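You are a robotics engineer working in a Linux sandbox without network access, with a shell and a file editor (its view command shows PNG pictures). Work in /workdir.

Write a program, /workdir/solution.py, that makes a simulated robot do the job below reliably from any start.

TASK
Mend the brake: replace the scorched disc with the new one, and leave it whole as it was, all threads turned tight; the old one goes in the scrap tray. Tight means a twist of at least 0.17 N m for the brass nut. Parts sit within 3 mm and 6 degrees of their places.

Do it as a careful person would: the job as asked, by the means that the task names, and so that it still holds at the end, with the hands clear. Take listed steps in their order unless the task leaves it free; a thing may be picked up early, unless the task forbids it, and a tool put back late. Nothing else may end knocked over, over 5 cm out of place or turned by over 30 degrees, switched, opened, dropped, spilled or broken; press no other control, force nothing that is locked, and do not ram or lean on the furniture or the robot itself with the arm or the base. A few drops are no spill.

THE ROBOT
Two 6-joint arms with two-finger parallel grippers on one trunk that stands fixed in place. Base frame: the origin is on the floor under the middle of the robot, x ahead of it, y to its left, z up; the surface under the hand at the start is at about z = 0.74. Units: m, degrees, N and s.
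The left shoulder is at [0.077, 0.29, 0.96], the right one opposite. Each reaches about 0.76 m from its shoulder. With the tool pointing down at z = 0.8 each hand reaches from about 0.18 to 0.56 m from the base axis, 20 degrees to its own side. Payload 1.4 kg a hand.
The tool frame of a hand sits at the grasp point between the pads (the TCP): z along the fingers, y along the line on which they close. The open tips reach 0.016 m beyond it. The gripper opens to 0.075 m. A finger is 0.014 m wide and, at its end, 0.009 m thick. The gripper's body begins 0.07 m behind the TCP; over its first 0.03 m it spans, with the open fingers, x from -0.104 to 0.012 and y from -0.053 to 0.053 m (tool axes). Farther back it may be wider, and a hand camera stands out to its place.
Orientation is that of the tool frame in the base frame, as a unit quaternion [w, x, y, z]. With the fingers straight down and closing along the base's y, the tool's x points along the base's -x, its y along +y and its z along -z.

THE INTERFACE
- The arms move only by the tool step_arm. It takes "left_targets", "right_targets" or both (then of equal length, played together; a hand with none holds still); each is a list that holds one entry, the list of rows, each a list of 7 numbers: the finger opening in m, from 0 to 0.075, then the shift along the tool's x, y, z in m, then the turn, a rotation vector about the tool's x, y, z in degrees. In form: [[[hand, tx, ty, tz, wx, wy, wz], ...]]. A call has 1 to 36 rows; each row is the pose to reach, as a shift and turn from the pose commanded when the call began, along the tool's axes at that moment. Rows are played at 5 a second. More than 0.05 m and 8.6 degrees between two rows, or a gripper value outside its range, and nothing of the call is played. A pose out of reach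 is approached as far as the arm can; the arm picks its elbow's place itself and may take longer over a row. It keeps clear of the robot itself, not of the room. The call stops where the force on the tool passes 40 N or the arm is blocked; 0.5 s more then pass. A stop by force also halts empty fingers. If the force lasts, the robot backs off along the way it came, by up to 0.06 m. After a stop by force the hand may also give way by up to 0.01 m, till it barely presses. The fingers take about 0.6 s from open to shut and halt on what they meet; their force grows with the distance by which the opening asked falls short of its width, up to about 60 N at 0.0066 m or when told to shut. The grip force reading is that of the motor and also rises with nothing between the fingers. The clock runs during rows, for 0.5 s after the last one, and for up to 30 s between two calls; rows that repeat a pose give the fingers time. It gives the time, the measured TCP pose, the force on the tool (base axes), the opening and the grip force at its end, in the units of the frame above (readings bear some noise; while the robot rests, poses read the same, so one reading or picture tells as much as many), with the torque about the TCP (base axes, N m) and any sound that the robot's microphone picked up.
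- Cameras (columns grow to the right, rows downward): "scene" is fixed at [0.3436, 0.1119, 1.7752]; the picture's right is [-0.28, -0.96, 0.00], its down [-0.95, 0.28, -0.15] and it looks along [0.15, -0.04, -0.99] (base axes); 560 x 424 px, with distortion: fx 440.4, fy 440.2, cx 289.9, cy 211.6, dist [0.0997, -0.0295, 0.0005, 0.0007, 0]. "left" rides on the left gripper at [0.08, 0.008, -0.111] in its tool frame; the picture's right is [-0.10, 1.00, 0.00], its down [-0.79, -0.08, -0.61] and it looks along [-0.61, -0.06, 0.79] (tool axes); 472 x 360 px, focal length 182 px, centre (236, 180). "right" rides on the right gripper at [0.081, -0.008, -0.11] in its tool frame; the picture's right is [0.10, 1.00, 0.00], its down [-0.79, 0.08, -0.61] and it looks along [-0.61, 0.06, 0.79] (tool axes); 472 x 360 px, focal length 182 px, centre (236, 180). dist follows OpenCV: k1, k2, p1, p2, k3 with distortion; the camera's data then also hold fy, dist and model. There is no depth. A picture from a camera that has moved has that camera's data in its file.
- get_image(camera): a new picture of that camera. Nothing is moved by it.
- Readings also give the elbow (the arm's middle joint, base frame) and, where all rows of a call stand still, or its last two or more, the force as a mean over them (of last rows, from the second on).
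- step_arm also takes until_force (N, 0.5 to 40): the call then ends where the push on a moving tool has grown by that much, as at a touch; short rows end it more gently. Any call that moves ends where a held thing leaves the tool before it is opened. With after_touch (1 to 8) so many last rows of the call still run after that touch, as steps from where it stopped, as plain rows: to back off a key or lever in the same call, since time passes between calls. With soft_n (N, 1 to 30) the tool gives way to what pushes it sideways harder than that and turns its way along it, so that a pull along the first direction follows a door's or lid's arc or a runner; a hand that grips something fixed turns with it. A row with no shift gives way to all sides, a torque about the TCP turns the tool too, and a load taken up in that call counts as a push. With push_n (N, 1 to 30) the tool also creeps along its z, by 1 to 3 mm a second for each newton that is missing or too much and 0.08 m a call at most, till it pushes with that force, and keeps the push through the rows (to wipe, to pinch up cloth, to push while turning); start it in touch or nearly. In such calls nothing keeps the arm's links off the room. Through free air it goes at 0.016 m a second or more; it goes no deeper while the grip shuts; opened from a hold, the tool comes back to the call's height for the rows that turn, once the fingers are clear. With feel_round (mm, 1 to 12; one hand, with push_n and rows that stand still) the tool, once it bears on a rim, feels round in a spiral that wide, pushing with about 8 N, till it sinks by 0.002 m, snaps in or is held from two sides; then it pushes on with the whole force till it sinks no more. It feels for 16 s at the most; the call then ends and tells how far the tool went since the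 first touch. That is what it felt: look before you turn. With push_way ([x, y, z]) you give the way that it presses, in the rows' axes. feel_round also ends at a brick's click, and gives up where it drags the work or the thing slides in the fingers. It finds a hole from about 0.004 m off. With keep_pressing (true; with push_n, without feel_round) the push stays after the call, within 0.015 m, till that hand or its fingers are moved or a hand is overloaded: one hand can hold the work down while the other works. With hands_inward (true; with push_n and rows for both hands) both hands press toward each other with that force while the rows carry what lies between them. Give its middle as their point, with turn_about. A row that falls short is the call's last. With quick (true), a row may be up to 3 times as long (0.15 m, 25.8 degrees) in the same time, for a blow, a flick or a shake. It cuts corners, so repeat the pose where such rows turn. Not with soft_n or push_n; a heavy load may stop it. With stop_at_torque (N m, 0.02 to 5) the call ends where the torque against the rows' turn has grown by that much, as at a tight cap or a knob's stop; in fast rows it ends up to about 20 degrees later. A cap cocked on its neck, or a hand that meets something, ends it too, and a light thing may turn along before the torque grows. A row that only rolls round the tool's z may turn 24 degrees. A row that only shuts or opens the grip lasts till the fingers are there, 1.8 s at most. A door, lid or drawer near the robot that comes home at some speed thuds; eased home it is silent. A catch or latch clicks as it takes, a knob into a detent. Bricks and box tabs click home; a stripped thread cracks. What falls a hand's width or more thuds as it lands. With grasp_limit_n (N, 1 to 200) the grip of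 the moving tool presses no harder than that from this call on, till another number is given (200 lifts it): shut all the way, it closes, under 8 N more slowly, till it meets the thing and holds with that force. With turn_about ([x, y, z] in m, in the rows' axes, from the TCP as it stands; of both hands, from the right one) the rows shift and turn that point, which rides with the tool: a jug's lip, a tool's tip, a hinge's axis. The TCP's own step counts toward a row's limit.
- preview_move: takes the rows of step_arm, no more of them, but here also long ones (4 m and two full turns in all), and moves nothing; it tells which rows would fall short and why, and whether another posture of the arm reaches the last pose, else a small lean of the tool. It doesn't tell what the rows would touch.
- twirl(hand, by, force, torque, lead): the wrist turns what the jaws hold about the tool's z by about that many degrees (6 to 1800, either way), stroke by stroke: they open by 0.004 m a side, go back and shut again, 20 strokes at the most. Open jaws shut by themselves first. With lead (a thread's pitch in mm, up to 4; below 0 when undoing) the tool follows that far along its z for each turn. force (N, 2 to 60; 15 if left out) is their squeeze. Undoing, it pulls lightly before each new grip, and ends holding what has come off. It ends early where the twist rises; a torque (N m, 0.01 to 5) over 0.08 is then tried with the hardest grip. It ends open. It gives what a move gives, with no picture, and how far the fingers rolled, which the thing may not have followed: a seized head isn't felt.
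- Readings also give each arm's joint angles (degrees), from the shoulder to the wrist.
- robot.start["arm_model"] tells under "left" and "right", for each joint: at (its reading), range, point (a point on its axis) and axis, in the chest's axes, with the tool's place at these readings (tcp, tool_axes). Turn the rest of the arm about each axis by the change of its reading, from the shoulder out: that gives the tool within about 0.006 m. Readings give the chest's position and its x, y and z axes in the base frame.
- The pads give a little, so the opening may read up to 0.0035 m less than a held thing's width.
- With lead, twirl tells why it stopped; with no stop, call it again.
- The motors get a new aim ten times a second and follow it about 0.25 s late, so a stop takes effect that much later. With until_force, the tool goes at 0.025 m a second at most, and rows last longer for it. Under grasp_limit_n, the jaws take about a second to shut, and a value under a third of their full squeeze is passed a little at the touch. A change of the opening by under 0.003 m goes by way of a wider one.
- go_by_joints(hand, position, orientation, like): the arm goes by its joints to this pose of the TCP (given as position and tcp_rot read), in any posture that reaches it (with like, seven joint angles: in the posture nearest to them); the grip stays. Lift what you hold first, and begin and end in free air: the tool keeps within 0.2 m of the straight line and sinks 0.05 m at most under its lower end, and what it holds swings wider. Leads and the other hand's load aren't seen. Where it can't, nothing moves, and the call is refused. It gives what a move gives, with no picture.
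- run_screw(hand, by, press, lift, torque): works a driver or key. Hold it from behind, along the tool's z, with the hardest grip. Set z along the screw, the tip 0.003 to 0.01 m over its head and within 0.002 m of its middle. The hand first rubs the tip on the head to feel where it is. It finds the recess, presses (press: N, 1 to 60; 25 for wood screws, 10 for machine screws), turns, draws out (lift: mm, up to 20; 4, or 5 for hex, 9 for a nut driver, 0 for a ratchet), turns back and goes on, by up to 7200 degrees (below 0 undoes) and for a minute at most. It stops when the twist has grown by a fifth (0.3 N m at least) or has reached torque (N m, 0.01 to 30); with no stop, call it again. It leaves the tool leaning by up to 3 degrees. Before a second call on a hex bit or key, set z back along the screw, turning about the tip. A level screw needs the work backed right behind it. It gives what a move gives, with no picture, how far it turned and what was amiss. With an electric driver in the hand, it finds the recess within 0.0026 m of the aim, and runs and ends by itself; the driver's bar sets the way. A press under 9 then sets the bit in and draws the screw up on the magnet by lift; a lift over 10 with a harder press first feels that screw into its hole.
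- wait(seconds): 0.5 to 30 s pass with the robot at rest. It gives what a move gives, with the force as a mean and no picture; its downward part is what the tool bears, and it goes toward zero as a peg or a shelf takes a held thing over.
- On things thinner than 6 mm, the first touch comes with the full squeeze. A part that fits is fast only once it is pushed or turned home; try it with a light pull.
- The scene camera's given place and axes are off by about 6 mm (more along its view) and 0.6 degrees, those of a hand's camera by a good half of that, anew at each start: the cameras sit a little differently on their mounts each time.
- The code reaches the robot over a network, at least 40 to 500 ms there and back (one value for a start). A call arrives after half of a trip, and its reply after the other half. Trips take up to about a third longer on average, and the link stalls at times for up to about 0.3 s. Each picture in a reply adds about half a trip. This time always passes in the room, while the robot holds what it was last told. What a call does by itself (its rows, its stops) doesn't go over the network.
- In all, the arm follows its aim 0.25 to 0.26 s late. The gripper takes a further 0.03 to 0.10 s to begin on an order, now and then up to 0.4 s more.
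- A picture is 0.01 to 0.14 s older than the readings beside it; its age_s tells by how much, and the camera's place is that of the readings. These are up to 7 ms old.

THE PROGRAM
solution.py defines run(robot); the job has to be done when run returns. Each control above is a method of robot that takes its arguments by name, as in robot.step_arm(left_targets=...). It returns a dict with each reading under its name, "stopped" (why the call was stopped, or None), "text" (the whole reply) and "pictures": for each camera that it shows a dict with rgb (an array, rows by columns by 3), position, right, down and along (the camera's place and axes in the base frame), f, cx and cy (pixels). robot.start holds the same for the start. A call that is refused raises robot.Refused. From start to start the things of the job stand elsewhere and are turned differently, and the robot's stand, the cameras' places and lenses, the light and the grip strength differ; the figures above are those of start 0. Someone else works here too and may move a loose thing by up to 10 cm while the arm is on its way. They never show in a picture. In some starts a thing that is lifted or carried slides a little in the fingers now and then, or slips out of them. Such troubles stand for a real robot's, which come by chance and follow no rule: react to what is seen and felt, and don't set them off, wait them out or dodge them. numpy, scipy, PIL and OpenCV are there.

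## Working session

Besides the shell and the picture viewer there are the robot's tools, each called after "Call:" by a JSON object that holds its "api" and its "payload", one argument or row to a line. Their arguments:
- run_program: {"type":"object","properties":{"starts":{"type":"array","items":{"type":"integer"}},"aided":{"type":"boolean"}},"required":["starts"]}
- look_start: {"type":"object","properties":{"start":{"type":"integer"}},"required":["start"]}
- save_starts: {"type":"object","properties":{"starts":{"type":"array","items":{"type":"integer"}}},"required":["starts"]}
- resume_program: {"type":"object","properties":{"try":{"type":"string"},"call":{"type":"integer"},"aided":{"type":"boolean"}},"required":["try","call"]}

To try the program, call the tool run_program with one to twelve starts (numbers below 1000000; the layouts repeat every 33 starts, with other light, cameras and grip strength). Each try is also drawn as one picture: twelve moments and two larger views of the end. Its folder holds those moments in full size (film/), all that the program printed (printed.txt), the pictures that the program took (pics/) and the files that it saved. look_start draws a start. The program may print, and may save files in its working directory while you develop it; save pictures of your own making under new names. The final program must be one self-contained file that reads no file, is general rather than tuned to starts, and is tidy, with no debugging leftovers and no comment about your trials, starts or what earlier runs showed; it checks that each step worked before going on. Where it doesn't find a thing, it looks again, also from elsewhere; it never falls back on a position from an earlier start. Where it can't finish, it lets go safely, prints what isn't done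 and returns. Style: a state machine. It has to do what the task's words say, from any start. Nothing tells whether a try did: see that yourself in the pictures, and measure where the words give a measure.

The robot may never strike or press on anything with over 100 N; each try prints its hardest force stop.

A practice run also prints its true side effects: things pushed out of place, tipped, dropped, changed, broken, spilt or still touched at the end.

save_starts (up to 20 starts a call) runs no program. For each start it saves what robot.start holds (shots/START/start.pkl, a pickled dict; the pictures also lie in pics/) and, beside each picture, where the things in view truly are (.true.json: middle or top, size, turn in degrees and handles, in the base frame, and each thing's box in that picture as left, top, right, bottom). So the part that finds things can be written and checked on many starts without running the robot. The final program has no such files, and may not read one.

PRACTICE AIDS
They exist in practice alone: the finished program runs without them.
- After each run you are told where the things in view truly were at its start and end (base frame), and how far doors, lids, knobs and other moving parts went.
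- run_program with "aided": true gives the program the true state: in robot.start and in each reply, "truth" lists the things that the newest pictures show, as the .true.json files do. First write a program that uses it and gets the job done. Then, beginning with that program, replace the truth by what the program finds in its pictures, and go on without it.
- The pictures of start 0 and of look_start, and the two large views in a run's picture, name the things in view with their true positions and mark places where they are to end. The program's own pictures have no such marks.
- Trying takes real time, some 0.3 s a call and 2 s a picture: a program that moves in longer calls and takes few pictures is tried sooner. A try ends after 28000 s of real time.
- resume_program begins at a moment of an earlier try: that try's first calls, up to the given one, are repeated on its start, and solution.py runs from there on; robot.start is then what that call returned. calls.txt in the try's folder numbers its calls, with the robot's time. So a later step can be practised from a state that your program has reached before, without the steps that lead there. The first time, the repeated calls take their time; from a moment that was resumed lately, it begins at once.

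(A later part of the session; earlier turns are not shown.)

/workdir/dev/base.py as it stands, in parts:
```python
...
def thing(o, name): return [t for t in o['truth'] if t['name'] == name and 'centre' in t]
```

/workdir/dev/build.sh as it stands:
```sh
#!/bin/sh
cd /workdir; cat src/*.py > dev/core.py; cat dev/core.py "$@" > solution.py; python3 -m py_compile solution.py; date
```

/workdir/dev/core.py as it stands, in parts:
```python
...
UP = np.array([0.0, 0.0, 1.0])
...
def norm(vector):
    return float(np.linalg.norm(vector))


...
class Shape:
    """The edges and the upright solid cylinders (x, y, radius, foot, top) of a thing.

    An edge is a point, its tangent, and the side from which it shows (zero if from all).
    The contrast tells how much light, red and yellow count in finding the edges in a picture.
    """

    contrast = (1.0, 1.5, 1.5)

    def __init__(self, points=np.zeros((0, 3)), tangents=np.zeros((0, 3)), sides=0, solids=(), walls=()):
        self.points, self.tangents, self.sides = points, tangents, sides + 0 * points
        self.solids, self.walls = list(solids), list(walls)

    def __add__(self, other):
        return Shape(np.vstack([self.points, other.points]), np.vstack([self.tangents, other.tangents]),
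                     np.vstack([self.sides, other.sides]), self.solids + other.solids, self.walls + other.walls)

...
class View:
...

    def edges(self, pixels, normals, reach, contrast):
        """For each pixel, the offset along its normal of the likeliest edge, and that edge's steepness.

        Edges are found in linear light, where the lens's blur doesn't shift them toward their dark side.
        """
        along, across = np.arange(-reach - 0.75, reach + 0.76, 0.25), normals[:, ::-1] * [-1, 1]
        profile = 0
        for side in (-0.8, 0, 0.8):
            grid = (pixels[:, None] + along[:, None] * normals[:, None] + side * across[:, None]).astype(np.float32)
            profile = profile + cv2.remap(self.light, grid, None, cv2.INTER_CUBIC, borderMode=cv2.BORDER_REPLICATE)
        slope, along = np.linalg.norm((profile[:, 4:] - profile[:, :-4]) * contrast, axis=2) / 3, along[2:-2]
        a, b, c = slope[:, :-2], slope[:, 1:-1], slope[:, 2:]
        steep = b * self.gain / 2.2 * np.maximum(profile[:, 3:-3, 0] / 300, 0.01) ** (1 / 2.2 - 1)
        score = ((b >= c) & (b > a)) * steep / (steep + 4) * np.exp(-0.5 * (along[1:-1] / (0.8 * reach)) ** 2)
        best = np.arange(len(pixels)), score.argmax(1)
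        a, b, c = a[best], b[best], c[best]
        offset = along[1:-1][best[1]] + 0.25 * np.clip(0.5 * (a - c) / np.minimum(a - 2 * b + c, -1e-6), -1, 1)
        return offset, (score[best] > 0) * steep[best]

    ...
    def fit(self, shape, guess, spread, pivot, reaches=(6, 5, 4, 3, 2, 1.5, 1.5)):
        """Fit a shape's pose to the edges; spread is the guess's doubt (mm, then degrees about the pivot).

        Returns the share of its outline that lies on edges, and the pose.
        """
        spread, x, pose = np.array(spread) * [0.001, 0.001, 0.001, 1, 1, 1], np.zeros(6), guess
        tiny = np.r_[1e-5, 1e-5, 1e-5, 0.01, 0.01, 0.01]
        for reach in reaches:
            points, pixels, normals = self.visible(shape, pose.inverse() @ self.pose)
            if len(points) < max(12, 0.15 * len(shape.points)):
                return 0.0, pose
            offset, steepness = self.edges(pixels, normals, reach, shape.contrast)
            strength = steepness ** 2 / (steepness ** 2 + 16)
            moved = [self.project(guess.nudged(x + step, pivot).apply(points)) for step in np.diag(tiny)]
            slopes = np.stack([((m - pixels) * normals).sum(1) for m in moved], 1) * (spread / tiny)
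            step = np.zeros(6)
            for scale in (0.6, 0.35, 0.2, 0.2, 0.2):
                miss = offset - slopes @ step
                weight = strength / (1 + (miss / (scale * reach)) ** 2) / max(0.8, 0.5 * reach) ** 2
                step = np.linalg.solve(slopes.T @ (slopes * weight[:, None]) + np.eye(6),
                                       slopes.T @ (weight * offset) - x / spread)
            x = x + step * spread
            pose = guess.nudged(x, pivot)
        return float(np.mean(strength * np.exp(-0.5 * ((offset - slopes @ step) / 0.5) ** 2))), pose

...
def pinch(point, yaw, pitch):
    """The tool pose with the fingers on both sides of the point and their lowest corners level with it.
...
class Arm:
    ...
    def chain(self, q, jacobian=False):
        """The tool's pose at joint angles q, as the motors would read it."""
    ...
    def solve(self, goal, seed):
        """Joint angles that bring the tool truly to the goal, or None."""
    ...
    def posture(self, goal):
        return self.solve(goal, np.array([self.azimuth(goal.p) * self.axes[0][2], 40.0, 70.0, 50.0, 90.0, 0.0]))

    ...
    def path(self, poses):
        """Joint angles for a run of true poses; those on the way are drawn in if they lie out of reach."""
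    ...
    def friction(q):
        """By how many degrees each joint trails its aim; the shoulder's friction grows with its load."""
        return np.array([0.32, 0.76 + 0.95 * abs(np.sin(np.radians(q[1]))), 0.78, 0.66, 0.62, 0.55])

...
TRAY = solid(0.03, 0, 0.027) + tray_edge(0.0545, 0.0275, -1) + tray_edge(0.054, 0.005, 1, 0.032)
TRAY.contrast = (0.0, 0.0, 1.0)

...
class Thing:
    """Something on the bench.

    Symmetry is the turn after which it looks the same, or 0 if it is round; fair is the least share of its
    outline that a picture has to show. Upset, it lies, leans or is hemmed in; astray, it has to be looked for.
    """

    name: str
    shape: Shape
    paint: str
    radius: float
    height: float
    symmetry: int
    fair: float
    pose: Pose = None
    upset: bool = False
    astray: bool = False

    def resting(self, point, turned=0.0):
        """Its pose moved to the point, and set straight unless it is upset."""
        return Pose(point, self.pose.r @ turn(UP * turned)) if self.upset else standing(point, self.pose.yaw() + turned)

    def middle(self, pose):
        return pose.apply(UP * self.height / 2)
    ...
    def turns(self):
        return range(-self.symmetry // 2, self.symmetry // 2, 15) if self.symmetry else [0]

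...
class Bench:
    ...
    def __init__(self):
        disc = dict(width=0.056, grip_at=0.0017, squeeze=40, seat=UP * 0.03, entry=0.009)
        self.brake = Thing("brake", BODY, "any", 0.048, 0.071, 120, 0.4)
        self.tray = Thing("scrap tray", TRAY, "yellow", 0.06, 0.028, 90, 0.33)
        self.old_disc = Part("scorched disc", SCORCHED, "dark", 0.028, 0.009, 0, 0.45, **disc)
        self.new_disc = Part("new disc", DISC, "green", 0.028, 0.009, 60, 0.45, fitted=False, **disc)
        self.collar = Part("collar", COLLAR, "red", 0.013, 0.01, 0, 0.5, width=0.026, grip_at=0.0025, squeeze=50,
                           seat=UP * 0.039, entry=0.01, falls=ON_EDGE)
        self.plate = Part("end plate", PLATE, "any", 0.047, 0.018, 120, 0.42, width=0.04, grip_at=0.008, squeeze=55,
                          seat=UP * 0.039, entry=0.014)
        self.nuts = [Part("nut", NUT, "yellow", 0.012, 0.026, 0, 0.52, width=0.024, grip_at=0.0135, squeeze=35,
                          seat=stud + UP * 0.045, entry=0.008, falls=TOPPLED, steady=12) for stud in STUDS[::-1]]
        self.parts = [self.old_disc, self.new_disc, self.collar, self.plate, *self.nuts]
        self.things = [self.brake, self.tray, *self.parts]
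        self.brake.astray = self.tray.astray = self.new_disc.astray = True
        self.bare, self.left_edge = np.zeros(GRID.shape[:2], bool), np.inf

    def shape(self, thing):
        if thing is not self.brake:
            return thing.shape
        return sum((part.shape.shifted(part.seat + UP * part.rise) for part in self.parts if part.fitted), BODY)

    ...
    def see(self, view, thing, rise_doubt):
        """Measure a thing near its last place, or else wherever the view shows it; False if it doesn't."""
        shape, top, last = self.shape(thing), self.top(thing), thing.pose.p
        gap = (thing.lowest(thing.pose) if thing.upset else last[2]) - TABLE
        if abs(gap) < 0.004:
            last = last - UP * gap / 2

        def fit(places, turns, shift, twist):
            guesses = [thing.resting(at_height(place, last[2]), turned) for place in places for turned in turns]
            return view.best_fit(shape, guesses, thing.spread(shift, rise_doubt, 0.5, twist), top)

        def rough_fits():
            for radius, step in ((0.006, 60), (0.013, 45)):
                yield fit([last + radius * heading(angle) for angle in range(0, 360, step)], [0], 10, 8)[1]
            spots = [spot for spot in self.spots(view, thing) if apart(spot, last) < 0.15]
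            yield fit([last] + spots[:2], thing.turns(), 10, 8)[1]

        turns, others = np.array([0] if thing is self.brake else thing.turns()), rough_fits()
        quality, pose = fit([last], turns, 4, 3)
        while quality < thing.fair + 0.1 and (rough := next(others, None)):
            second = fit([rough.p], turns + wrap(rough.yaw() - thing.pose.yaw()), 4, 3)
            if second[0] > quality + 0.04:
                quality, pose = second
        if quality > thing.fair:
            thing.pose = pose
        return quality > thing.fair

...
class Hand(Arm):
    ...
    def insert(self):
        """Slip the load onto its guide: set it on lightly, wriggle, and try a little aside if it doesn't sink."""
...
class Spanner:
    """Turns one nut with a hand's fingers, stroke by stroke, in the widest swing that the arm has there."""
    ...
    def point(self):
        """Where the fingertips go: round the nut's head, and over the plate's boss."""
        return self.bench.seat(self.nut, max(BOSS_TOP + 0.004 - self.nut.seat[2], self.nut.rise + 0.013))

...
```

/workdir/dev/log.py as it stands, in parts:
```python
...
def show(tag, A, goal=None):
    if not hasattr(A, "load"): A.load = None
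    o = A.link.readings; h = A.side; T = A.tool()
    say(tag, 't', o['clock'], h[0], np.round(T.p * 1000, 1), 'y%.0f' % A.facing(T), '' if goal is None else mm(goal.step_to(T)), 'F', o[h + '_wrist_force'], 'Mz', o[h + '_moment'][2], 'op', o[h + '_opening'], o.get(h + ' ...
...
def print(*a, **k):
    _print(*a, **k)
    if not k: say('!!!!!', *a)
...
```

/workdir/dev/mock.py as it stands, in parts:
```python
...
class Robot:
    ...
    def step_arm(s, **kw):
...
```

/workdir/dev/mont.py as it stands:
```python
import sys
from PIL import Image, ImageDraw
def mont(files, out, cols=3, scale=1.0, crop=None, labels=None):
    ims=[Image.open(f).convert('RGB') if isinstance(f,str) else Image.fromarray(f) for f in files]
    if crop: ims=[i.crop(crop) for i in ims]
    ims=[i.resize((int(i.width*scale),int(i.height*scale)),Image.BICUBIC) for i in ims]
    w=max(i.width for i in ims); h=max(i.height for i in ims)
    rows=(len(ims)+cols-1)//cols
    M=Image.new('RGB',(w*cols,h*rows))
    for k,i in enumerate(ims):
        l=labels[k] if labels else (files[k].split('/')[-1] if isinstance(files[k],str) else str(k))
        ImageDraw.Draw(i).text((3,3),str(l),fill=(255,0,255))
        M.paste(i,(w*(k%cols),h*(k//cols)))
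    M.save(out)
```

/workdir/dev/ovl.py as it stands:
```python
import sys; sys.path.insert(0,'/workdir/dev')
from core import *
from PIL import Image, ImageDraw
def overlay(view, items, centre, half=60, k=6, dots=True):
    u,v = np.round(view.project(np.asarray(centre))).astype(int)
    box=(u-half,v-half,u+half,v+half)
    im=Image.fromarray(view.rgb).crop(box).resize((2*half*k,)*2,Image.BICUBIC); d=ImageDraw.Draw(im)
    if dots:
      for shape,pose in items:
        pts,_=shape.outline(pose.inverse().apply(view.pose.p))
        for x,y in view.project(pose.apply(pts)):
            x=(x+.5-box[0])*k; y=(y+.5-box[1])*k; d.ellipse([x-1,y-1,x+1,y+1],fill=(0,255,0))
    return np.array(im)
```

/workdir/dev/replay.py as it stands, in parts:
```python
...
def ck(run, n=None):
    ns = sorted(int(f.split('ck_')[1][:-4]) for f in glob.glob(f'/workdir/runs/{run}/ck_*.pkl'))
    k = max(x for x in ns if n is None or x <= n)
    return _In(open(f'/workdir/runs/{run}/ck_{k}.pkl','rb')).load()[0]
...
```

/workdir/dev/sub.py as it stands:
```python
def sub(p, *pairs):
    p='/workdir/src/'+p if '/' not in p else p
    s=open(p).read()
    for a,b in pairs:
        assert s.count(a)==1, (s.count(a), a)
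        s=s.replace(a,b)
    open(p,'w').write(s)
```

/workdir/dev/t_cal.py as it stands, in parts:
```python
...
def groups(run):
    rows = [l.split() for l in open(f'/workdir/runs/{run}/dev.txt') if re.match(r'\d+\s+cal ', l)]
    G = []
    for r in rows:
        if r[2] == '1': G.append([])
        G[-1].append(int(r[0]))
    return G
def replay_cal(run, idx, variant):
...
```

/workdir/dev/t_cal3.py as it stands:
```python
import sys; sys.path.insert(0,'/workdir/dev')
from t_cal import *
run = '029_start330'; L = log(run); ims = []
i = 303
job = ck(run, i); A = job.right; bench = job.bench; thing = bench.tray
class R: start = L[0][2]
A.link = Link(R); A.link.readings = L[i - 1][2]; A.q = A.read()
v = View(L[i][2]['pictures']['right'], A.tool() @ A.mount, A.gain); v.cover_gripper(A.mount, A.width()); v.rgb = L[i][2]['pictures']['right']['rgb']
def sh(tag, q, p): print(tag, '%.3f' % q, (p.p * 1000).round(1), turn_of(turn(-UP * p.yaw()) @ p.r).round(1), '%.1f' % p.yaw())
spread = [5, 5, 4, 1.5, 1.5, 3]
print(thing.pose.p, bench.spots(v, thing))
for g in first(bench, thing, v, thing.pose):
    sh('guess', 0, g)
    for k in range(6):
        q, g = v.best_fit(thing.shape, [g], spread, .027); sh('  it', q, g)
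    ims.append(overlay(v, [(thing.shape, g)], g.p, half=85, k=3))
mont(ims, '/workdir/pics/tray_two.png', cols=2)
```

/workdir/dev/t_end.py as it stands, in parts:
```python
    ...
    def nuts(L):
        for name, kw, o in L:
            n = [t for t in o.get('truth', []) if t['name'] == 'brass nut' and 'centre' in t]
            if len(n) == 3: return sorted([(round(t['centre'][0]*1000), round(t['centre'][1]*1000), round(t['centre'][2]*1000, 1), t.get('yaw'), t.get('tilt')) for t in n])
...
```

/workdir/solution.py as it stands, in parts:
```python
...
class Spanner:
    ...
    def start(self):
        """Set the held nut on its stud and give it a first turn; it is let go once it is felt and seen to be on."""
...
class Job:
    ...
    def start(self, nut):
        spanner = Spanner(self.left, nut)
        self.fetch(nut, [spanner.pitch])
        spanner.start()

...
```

View /workdir/pics/tray_two.png

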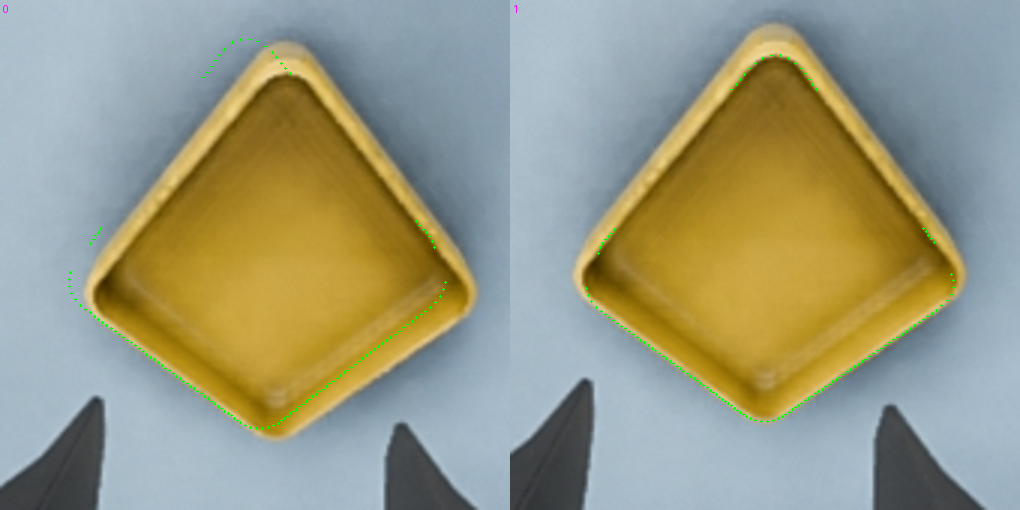

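```bash
cd /workdir/dev; python3 - <<'EOF'
from sub import sub
sub('b_vision.py',
('''    The contrast tells how much light, red and yellow count in finding the edges in a picture.
''','''    The contrast tells how much light, red and yellow count in finding the edges in a picture; where it is
    negative, only a fall toward the outside counts.
'''),
('''        slope, along = np.linalg.norm((profile[:, 4:] - profile[:, :-4]) * contrast, axis=2) / 3, along[2:-2]
''','''        change = (profile[:, 4:] - profile[:, :-4]) * contrast * np.where(np.less(contrast, 0), SIGN, 1)
        slope, along = np.linalg.norm(change * ((change > 0) | np.greater(contrast, 0)), axis=2) / 3, along[2:-2]
'''))
sub('d_parts.py',
("TRAY.contrast = (0.0, 0.0, 1.0)", "TRAY.contrast = (0.0, 0.0, -1.0)"),
('''    Symmetry is the turn after which it looks the same, or 0 if it is round; fair is the least share of its
    outline that a picture has to show. Upset, it lies, leans or is hemmed in; astray, it has to be looked for.
''','''    Symmetry is the turn after which it looks the same, or 0 if it is round, and its turns are tried at the stride.
    Fair is the least share of its outline that a picture has to show.
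    Upset, it lies, leans or is hemmed in; astray, it has to be looked for.
'''),
("    fair: float\n", "    fair: float\n    stride: int = 15\n"),
("self.symmetry // 2, 15) if", "self.symmetry // 2, self.stride) if"))
sub('e_bench.py',
('"any", 0.048, 0.071, 120, 0.4)', '"any", 0.048, 0.071, 120, 0.33)'),
('''120, 0.42, width=0.04, grip_at=0.008, squeeze=55,
                          seat=UP * 0.039, entry=0.014)''', '''120, 0.42, stride=6, width=0.04, grip_at=0.008,
                          squeeze=55, seat=UP * 0.039, entry=0.014)'''),
("while quality < thing.fair + 0.1 and", "while quality < max(thing.fair + 0.1, 0.5) and"))
EOF
cd /workdir; dev/build.sh >/dev/null; export OMP_NUM_THREADS=1; for s in 1 -1; do (cat solution.py; echo "SIGN = $s") > dev/core.py; echo SIGN $s; python3 dev/t_cal3.py | grep -v "it" ; python3 dev/t_cal3.py | tail -1; done
```

```text
SIGN 1
[ 0.5077 -0.1571  0.74  ] [array([ 0.5218, -0.1445,  0.74  ])]
guess 0.000 [ 522.8 -147.7  723.5] [ 1.8 -1.5 -0. ] -20.6
guess 0.000 [ 529.2 -131.5  723.4] [ 1.  -2.2 -0. ] -21.0
  it 0.397 [ 529.3 -131.4  723.3] [ 1.1 -2.3 -0. ] -21.0
SIGN -1
[ 0.5077 -0.1571  0.74  ] [array([ 0.5218, -0.1445,  0.74  ])]
guess 0.000 [ 525.2 -146.9  733.1] [ 2.3 -2.4 -0. ] -21.3
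guess 0.000 [ 517.4 -138.   746.6] [ 3.1 -3.6 -0.1] -20.8
  it 0.912 [ 517.4 -138.   746.6] [ 3.1 -3.7 -0.1] -20.8
```

```bash
cd /workdir/dev; python3 - <<'EOF'
from sub import sub
sub('b_vision.py',
('''    The contrast tells how much light, red and yellow count in finding the edges in a picture; where it is
    negative, only a fall toward the outside counts.
''','''    The contrast tells how much light, red and yellow count in finding the edges in a picture; if it is one way,
    they count only where they grow toward the inside.
'''),
("    contrast = (1.0, 1.5, 1.5)\n", "    contrast, one_way = (1.0, 1.5, 1.5), False\n"),
("def edges(self, pixels, normals, reach, contrast):", "def edges(self, pixels, normals, reach, contrast, one_way=False):"),
('''        change = (profile[:, 4:] - profile[:, :-4]) * contrast * np.where(np.less(contrast, 0), SIGN, 1)
        slope, along = np.linalg.norm(change * ((change > 0) | np.greater(contrast, 0)), axis=2) / 3, along[2:-2]
''','''        change = np.maximum(profile[:, 4:] - profile[:, :-4], 0 if one_way else -np.inf)
        slope, along = np.linalg.norm(change * contrast, axis=2) / 3, along[2:-2]
'''),
("self.edges(pixels, normals, reach, shape.contrast)", "self.edges(pixels, normals, reach, shape.contrast, shape.one_way)"))
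sub('d_parts.py', ("TRAY.contrast = (0.0, 0.0, -1.0)", "TRAY.contrast, TRAY.one_way = (0.0, 0.0, 1.0), True"))
EOF
cd /workdir; dev/build.sh >/dev/null; cp solution.py dev/core.py; export OMP_NUM_THREADS=1; cat > dev/t_cal4.py <<'EOF'
import sys; sys.path.insert(0,'/workdir/dev')
from t_cal import *
for run in sys.argv[1:]:
    for idx in groups(run)[1:]:
        for way in (False, True):
            TRAY.one_way = way
            r = replay_cal(run, idx, old); print(run[-3:], idx[0], int(way), ' '.join(x.split('/')[0][1:] for x in r.split('|')[0].split()), 'miss', r.split('|')[0].split('/')[-1], r.split('|')[1].split('qs')[0], flush=True)
EOF
python3 dev/t_cal4.py 029_start{330,325,326,327,328,329,331,332} > /tmp/a.txt & python3 dev/t_cal4.py 025_start30{3,4,5,9} 028_start3{13,14,17,20,21} > /tmp/b.txt; wait; cat /tmp/a.txt /tmp/b.txt
```

```text
330 303 0 .87 .85 .81 .65 .90 .90 .57 miss 2.50   off [ 0.  -4.7 -2.5 11.8  0.7  1.1] sag 43.2 pose [ 486.3 -152.3] 
330 303 1 .91 .92 .89 .83 .90 .90 .86 miss 0.75   off [ 0.  -0.7  0.2  5.   0.2  0.5] sag 8.3 pose [ 489.8 -149.9] 
330 322 0 .91 .90 .87 .85 .90 .91 .86 miss 0.83   off [ 0.  -0.5  0.   5.   0.3  0.6] sag 7.7 pose [ 490.5 -149.6] 
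330 322 1 .91 .90 .88 .85 .90 .91 .86 miss 0.81   off [ 0.  -0.5  0.   5.   0.3  0.5] sag 7.7 pose [ 490.4 -149.7] 
330 341 0 .90 .91 .90 .85 .90 .90 .87 miss 0.85   off [ 0.  -0.5  0.3  4.8  0.2  0.3] sag 7.2 pose [ 489.9 -149.7] 
330 341 1 .90 .91 .90 .85 .90 .90 .87 miss 0.86   off [ 0.  -0.5  0.3  4.8  0.2  0.3] sag 7.0 pose [ 489.9 -149.7] 
325 301 0 .87 .87 .84 .84 .88 .87 .85 miss 0.89   off [-0.   0.2 -0.1 -1.1  0.5 -0.5] sag 0.5 pose [ 601.2 -170. ] 
325 301 1 .87 .87 .84 .84 .88 .87 .85 miss 0.89   off [-0.   0.2 -0.1 -1.1  0.5 -0.5] sag 0.6 pose [ 601.1 -170.1] 
326 299 0 .83 .83 .83 .82 .81 .85 .84 miss 1.26   off [-0.   0.8  0.4  1.9  1.6 -0.1] sag -5.1 pose [592.2 -67.8] 
326 299 1 .83 .83 .83 .83 .81 .85 .84 miss 1.27   off [-0.   0.9  0.4  1.9  1.6 -0.1] sag -5.2 pose [592.2 -67.7] 
327 307 0 .87 .86 .85 .82 .85 .87 .88 miss 0.90   off [-0.   0.2  0.1 -1.8 -1.4  1.6] sag -1.7 pose [ 622.5 -170.8] 
327 307 1 .87 .86 .85 .82 .85 .87 .88 miss 0.90   off [-0.   0.2  0.1 -1.8 -1.4  1.7] sag -1.8 pose [ 622.4 -170.9] 
328 295 0 .93 .93 .91 .88 .92 .89 .92 miss 0.87   off [-0.   0.   0.2  1.6 -0.3  0.1] sag 2.1 pose [533.2 -51.3] 
328 295 1 .93 .92 .91 .89 .92 .89 .92 miss 0.88   off [-0.  -0.   0.2  1.6 -0.3  0.1] sag 2.2 pose [533.1 -51.4] 
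329 301 0 .91 .88 .88 .88 .89 .90 .88 miss 0.60   off [ 0.  -0.4 -0.2  3.4  0.3  1.5] sag 6.3 pose [ 434.3 -183.4] 
329 301 1 .91 .88 .88 .88 .89 .90 .88 miss 0.60   off [ 0.  -0.4 -0.2  3.4  0.4  1.5] sag 6.3 pose [ 434.4 -183.4] 
331 328 0 .89 .90 .85 .86 .89 .89 .89 miss 0.70   off [ 0.  -0.2 -0.2 -0.2 -0.4  2.6] sag 2.3 pose [ 479.1 -218.4] 
331 328 1 .89 .90 .85 .86 .89 .90 .89 miss 0.71   off [ 0.  -0.2 -0.1 -0.3 -0.4  2.5] sag 2.2 pose [ 479.  -218.4] 
332 301 0 .91 .90 .87 .84 .90 .91 .90 miss 0.75   off [ 0.  -0.3  0.1 -0.9 -1.3  1.8] sag 2.2 pose [ 485.3 -158.9] 
332 301 1 .91 .90 .87 .84 .90 .91 .90 miss 0.76   off [ 0.  -0.2  0.1 -0.9 -1.3  1.8] sag 2.1 pose [ 485.3 -158.8] 
303 301 0 .88 .89 .86 .85 .87 .87 .89 miss 0.79   off [ 0.  -0.1  0.   0.5  0.5  0.2] sag 2.9 pose [442.3 -50.2] 
303 301 1 .88 .88 .86 .84 .87 .87 .88 miss 0.77   off [ 0.  -0.2  0.1  0.5  0.5  0.2] sag 2.8 pose [442.2 -50.3] 
304 314 0 .88 .88 .87 .82 .88 .89 .84 miss 0.93   off [ 0.   0.2 -0.1 -0.8 -1.1 -0.2] sag 0.7 pose [ 530.1 -157.7] 
304 314 1 .88 .89 .87 .82 .88 .89 .84 miss 0.93   off [ 0.   0.2 -0.1 -0.8 -1.1 -0.2] sag 0.7 pose [ 530.1 -157.7] 
305 373 0 .90 .90 .87 .86 .89 .87 .89 miss 0.84   off [-0.  -0.3  0.1  3.  -0.2 -0.3] sag 5.3 pose [ 558.3 -240.8] 
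305 373 1 .89 .90 .87 .86 .90 .87 .89 miss 0.82   off [-0.  -0.3  0.1  3.  -0.2 -0.3] sag 5.4 pose [ 558.2 -240.8] 
309 284 0 .86 .86 .85 .84 .85 .88 .87 miss 0.67   off [ 0.  -0.3 -0.1 -2.   0.9 -1.2] sag 3.0 pose [ 521.8 -102.7] 
309 284 1 .86 .86 .85 .84 .85 .88 .86 miss 0.68   off [ 0.  -0.3 -0.1 -2.   0.9 -1.2] sag 2.9 pose [ 521.8 -102.7] 
313 337 0 .87 .89 .80 .80 .88 .87 .84 miss 0.69   off [ 0.  -0.3 -0.1 -0.8  1.5 -1.2] sag 4.0 pose [ 545.6 -157.3] 
313 337 1 .87 .89 .80 .80 .88 .87 .84 miss 0.68   off [ 0.  -0.4 -0.1 -0.7  1.5 -1.2] sag 4.1 pose [ 545.6 -157.4] 
314 304 0 .91 .92 .89 .83 .90 .89 .88 miss 0.65   off [ 0.   0.7 -0.2  0.5 -0.3 -1.9] sag -2.0 pose [ 633.7 -184.5] 
314 304 1 .91 .92 .89 .84 .90 .89 .88 miss 0.63   off [ 0.   0.7 -0.2  0.5 -0.3 -1.9] sag -2.2 pose [ 633.7 -184.5] 
317 313 0 .92 .90 .89 .87 .88 .91 .88 miss 0.79   off [-0.  -0.1 -0.3  0.2 -0.1  0.3] sag 3.7 pose [ 495.3 -184.5] 
317 313 1 .92 .90 .89 .86 .88 .92 .88 miss 0.79   off [-0.  -0.1 -0.3  0.2 -0.1  0.3] sag 3.8 pose [ 495.3 -184.5] 
320 347 0 .90 .91 .84 .85 .89 .88 .90 miss 1.04   off [ 0.  -0.1  0.4  2.3 -0.1 -2.7] sag 2.5 pose [ 571.6 -203.7] 
320 347 1 .90 .91 .83 .85 .89 .88 .90 miss 1.05   off [ 0.  -0.1  0.5  2.3 -0.1 -2.7] sag 2.7 pose [ 571.6 -203.7] 
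321 295 0 .84 .88 .84 .86 .86 .82 .87 miss 0.57   off [-0.   0.3 -0.5 -3.6 -1.8 -3.5] sag 0.7 pose [633.7 -60.8] 
321 295 1 .84 .88 .84 .86 .86 .82 .87 miss 0.57   off [-0.   0.3 -0.4 -3.6 -1.8 -3.5] sag 0.7 pose [633.7 -60.8] 
```

```bash
cd /workdir; cat > /tmp/exp1.py <<'EOF'
import pickle, glob, numpy as np
def run(robot):
    L = sum((pickle.load(open(f,'rb')) for f in sorted(glob.glob('/workdir/runs/029_start332/log_07.pkl'))), [])
    name, kw, o = L[466 - 420]
    print('before', robot.start['left_position'], robot.start['left_joint angles'], robot.start['left_wrist_force'])
    r = robot.step_arm(**kw)
    print('after', r['stopped'], r['left_position'], r['left_joint angles'], r['left_wrist_force'])
EOF
cp /tmp/exp1.py solution.py; sed -n '464,468p' runs/029_start332/calls.txt | cut -c1-150
```

```text
464 1062.0 s step_arm
465 1071.9 s step_arm
466 1073.4 s step_arm
467 1075.2 s step_arm
468 1077.0 s step_arm
```

Call:
{"api": "resume_program", "payload": {
  "try": "029_start332",
  "call": 465,
  "aided": true
}}

```text
start 332: the program ran to its end; ended at 1075 s after 1 calls; force stops 0; side effects: brake plate is still touched; picture: runs/030_start332/film.png
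truly, at the start (base frame, m): new disc middle [0.551, -0.043, 0.744], turned -157.0 degrees; end plate middle [0.505, 0.06, 0.788], turned -90.0 degrees; brass nut middle [0.544, 0.06, 0.798], turned -90.0 degrees; brass nut middle [0.486, 0.094, 0.798], turned -90.0 degrees; brass nut middle [0.486, 0.026, 0.798], turned -90.0 degrees; scrap tray top [0.483, -0.165, 0.744], turned -166.0 degrees; scrap tray middle [0.483, -0.165, 0.754], turned -166.0 degrees; brake body middle [0.505, 0.06, 0.767], turned -90.0 degrees; steel cycloid disc middle [0.434, -0.499, 0.744], turned -55.0 degrees
truly, at the end (base frame, m): end plate middle [0.506, 0.059, 0.788], turned -90.0 degrees; brass nut middle [0.668, -0.043, 0.752], turned -31.0 degrees; brass nut middle [0.554, 0.235, 0.753], turned -27.0 degrees; brass nut middle [0.525, 0.189, 0.753], turned -56.0 degrees; scorched disc middle [0.484, -0.165, 0.748], turned -97.0 degrees; scrap tray top [0.483, -0.165, 0.744], turned -166.0 degrees; brake body middle [0.505, 0.06, 0.767], turned -90.0 degrees; scrap tray middle [0.483, -0.165, 0.754], turned -166.0 degrees; brake leaflet middle [0.827, 0.154, 0.873], turned -76.0 degrees; steel cycloid disc middle [0.434, -0.499, 0.744], turned -55.0 degrees; bronze cycloid disc middle [0.434, -0.599, 0.744], turned -75.0 degrees; output flange middle [0.535, -0.48, 0.769], turned -80.0 degrees; eccentric cam middle [0.525, -0.55, 0.744], turned 20.0 degrees; eccentric cam middle [0.525, -0.61, 0.744], turned -50.0 degrees
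before [0.5605, 0.0763, 0.824] [18.0, 76.5, 0.0, 18.7, 80.4, 55.3, -91.2] [-7.5, 2.1, 10.0]
after None [0.5018, 0.0831, 0.8187] [33.4, 50.8, 0.0, 70.3, 47.1, 123.5, 54.8] [-7.3, 3.5, 11.6]
```

```bash
cd /workdir; dev/build.sh dev/log.py; export OMP_NUM_THREADS=1; cat > dev/t_fs2.py <<'EOF'
import sys; sys.path.insert(0,'/workdir/dev')
from replay import *
def forces(A, poses):
    run = [A.posture(p) for p in poses]; out = []; s = np.zeros(6)
    for a, b in zip(run, run[1:]):
        s = np.where(np.abs(b - a) > .04, np.sign(b - a), s)
        J = A.chain(a, True)[1].copy(); J[:3] = np.degrees(J[:3])
        out.append(norm(np.linalg.solve(J.T, np.radians(A.friction(a)) * A.STIFFNESS * s)[:3]))
    return np.round(out).astype(int), np.round([q[2] for q in run]).astype(int)
for run, k in (('029_start332', 466), ('028_start313', 545), ('029_start322', 420)):
    job = ck(run, k); A = job.left; nut = job.bench.nuts[2]; nut.rise = .004
    S = Spanner(A, nut); print(run, 'pitch', S.pitch, 'low/high', round(S.low), round(S.high), 'step', S.step)
    for first, last in ((S.low, S.high), (S.high, S.low)):
        shares = np.linspace(0, 1, int(np.ceil(abs(last - first) / S.step)) + 1)
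        for name, h in (('none', 0 * shares), ('now', .008 * np.minimum(1, 2 * np.sin(np.pi * shares))), ('sin2', .008 * np.minimum(1, 1.5 * np.sin(np.pi * shares) ** 2))):
            F, el = forces(A, [pinch(S.point() + UP * z, first + s * (last - first), S.pitch) for s, z in zip(shares, h)])
            print('  ', name, F)
    print('   elbow', el)
EOF
python3 dev/t_fs2.py
```

```text
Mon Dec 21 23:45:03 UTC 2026
029_start332 pitch 36 low/high -97 43 step 7
   none [28 23 20 18 17 16 15 15 14 14 14 14 14 15 15 16 16 18 20 23]
   now [28 23 20 18 17 16 15 15 14 14 14 14 14 15 15 16 17 18 20 23]
   sin2 [28 23 20 18 17 16 15 15 14 14 14 14 14 15 15 16 17 18 20 23]
   none [28 23 20 18 16 16 15 15 14 14 14 14 14 15 15 16 17 18 20 23]
   now [28 23 20 18 17 16 15 15 14 14 14 14 14 15 15 16 17 18 20 23]
   sin2 [28 23 20 18 17 16 15 15 14 14 14 14 14 15 15 16 17 18 20 23]
   elbow [51 60 67 72 77 81 83 86 87 88 89 88 87 86 83 81 77 72 67 60 51]
028_start313 pitch 40 low/high -75 45 step 7
   none [28 23 20 18 17 16 15 15 15 15 15 15 15 16 17 18 20 23]
   now [28 23 20 18 17 16 15 15 15 15 15 15 15 16 17 18 20 23]
   sin2 [28 23 20 18 17 16 15 15 15 15 15 15 15 16 17 18 20 23]
   none [28 23 20 18 17 16 15 15 15 15 15 15 15 16 17 18 20 23]
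   now [28 23 20 18 17 16 15 15 15 15 15 15 15 16 17 18 20 23]
   sin2 [28 23 20 18 17 16 15 15 15 15 15 15 15 16 17 18 20 23]
   elbow [51 60 66 72 76 79 82 84 85 85 85 84 82 79 76 72 66 60 51]
029_start322 pitch 16 low/high -91 69 step 7
   none [28 26 25 24 23 22 21 21 21 20 20 20 20 20 20 21 21 21 22 23 24 25 26]
   now [28 26 25 24 23 22 22 21 21 21 21 20 20 21 21 21 21 22 22 23 24 25 26]
   sin2 [28 26 25 24 23 22 22 21 21 21 21 20 20 21 21 21 21 22 22 23 24 25 26]
   none [28 26 25 24 23 22 21 21 21 20 20 20 20 20 20 21 21 21 22 23 24 25 26]
   now [28 26 25 24 23 22 22 21 21 21 21 20 20 21 21 21 21 22 22 23 24 25 26]
   sin2 [28 26 25 24 23 22 22 21 21 21 21 20 20 21 21 21 21 22 22 23 24 25 26]
   elbow [51 53 55 57 58 60 61 62 62 63 63 64 64 63 63 62 62 61 60 58 57 55 53 51]
```

```bash
cd /workdir; ls; wc -l src/*.py; awk 'length>120 {print FILENAME": "FNR}' src/*.py; cat dev/build.sh; ls runs | tail -5
```

```text
__pycache__
dev
old
pics
runs
shots
solution.py
src
src_bak_1905
src_bak_2035
src_bak_2140
src_bak_ctx_1540
src_bak_ctx_1730
start0
  104 src/a_head.py
  278 src/b_vision.py
  284 src/c_arm.py
  153 src/d_parts.py
  240 src/e_bench.py
  339 src/f_hand.py
  177 src/g_nuts.py
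  229 src/h_job.py
 1804 total
#!/bin/sh
cd /workdir; cat src/*.py > dev/core.py; cat dev/core.py "$@" > solution.py; python3 -m py_compile solution.py; date
029_start330
029_start331
029_start332
029_start335
030_start332
```

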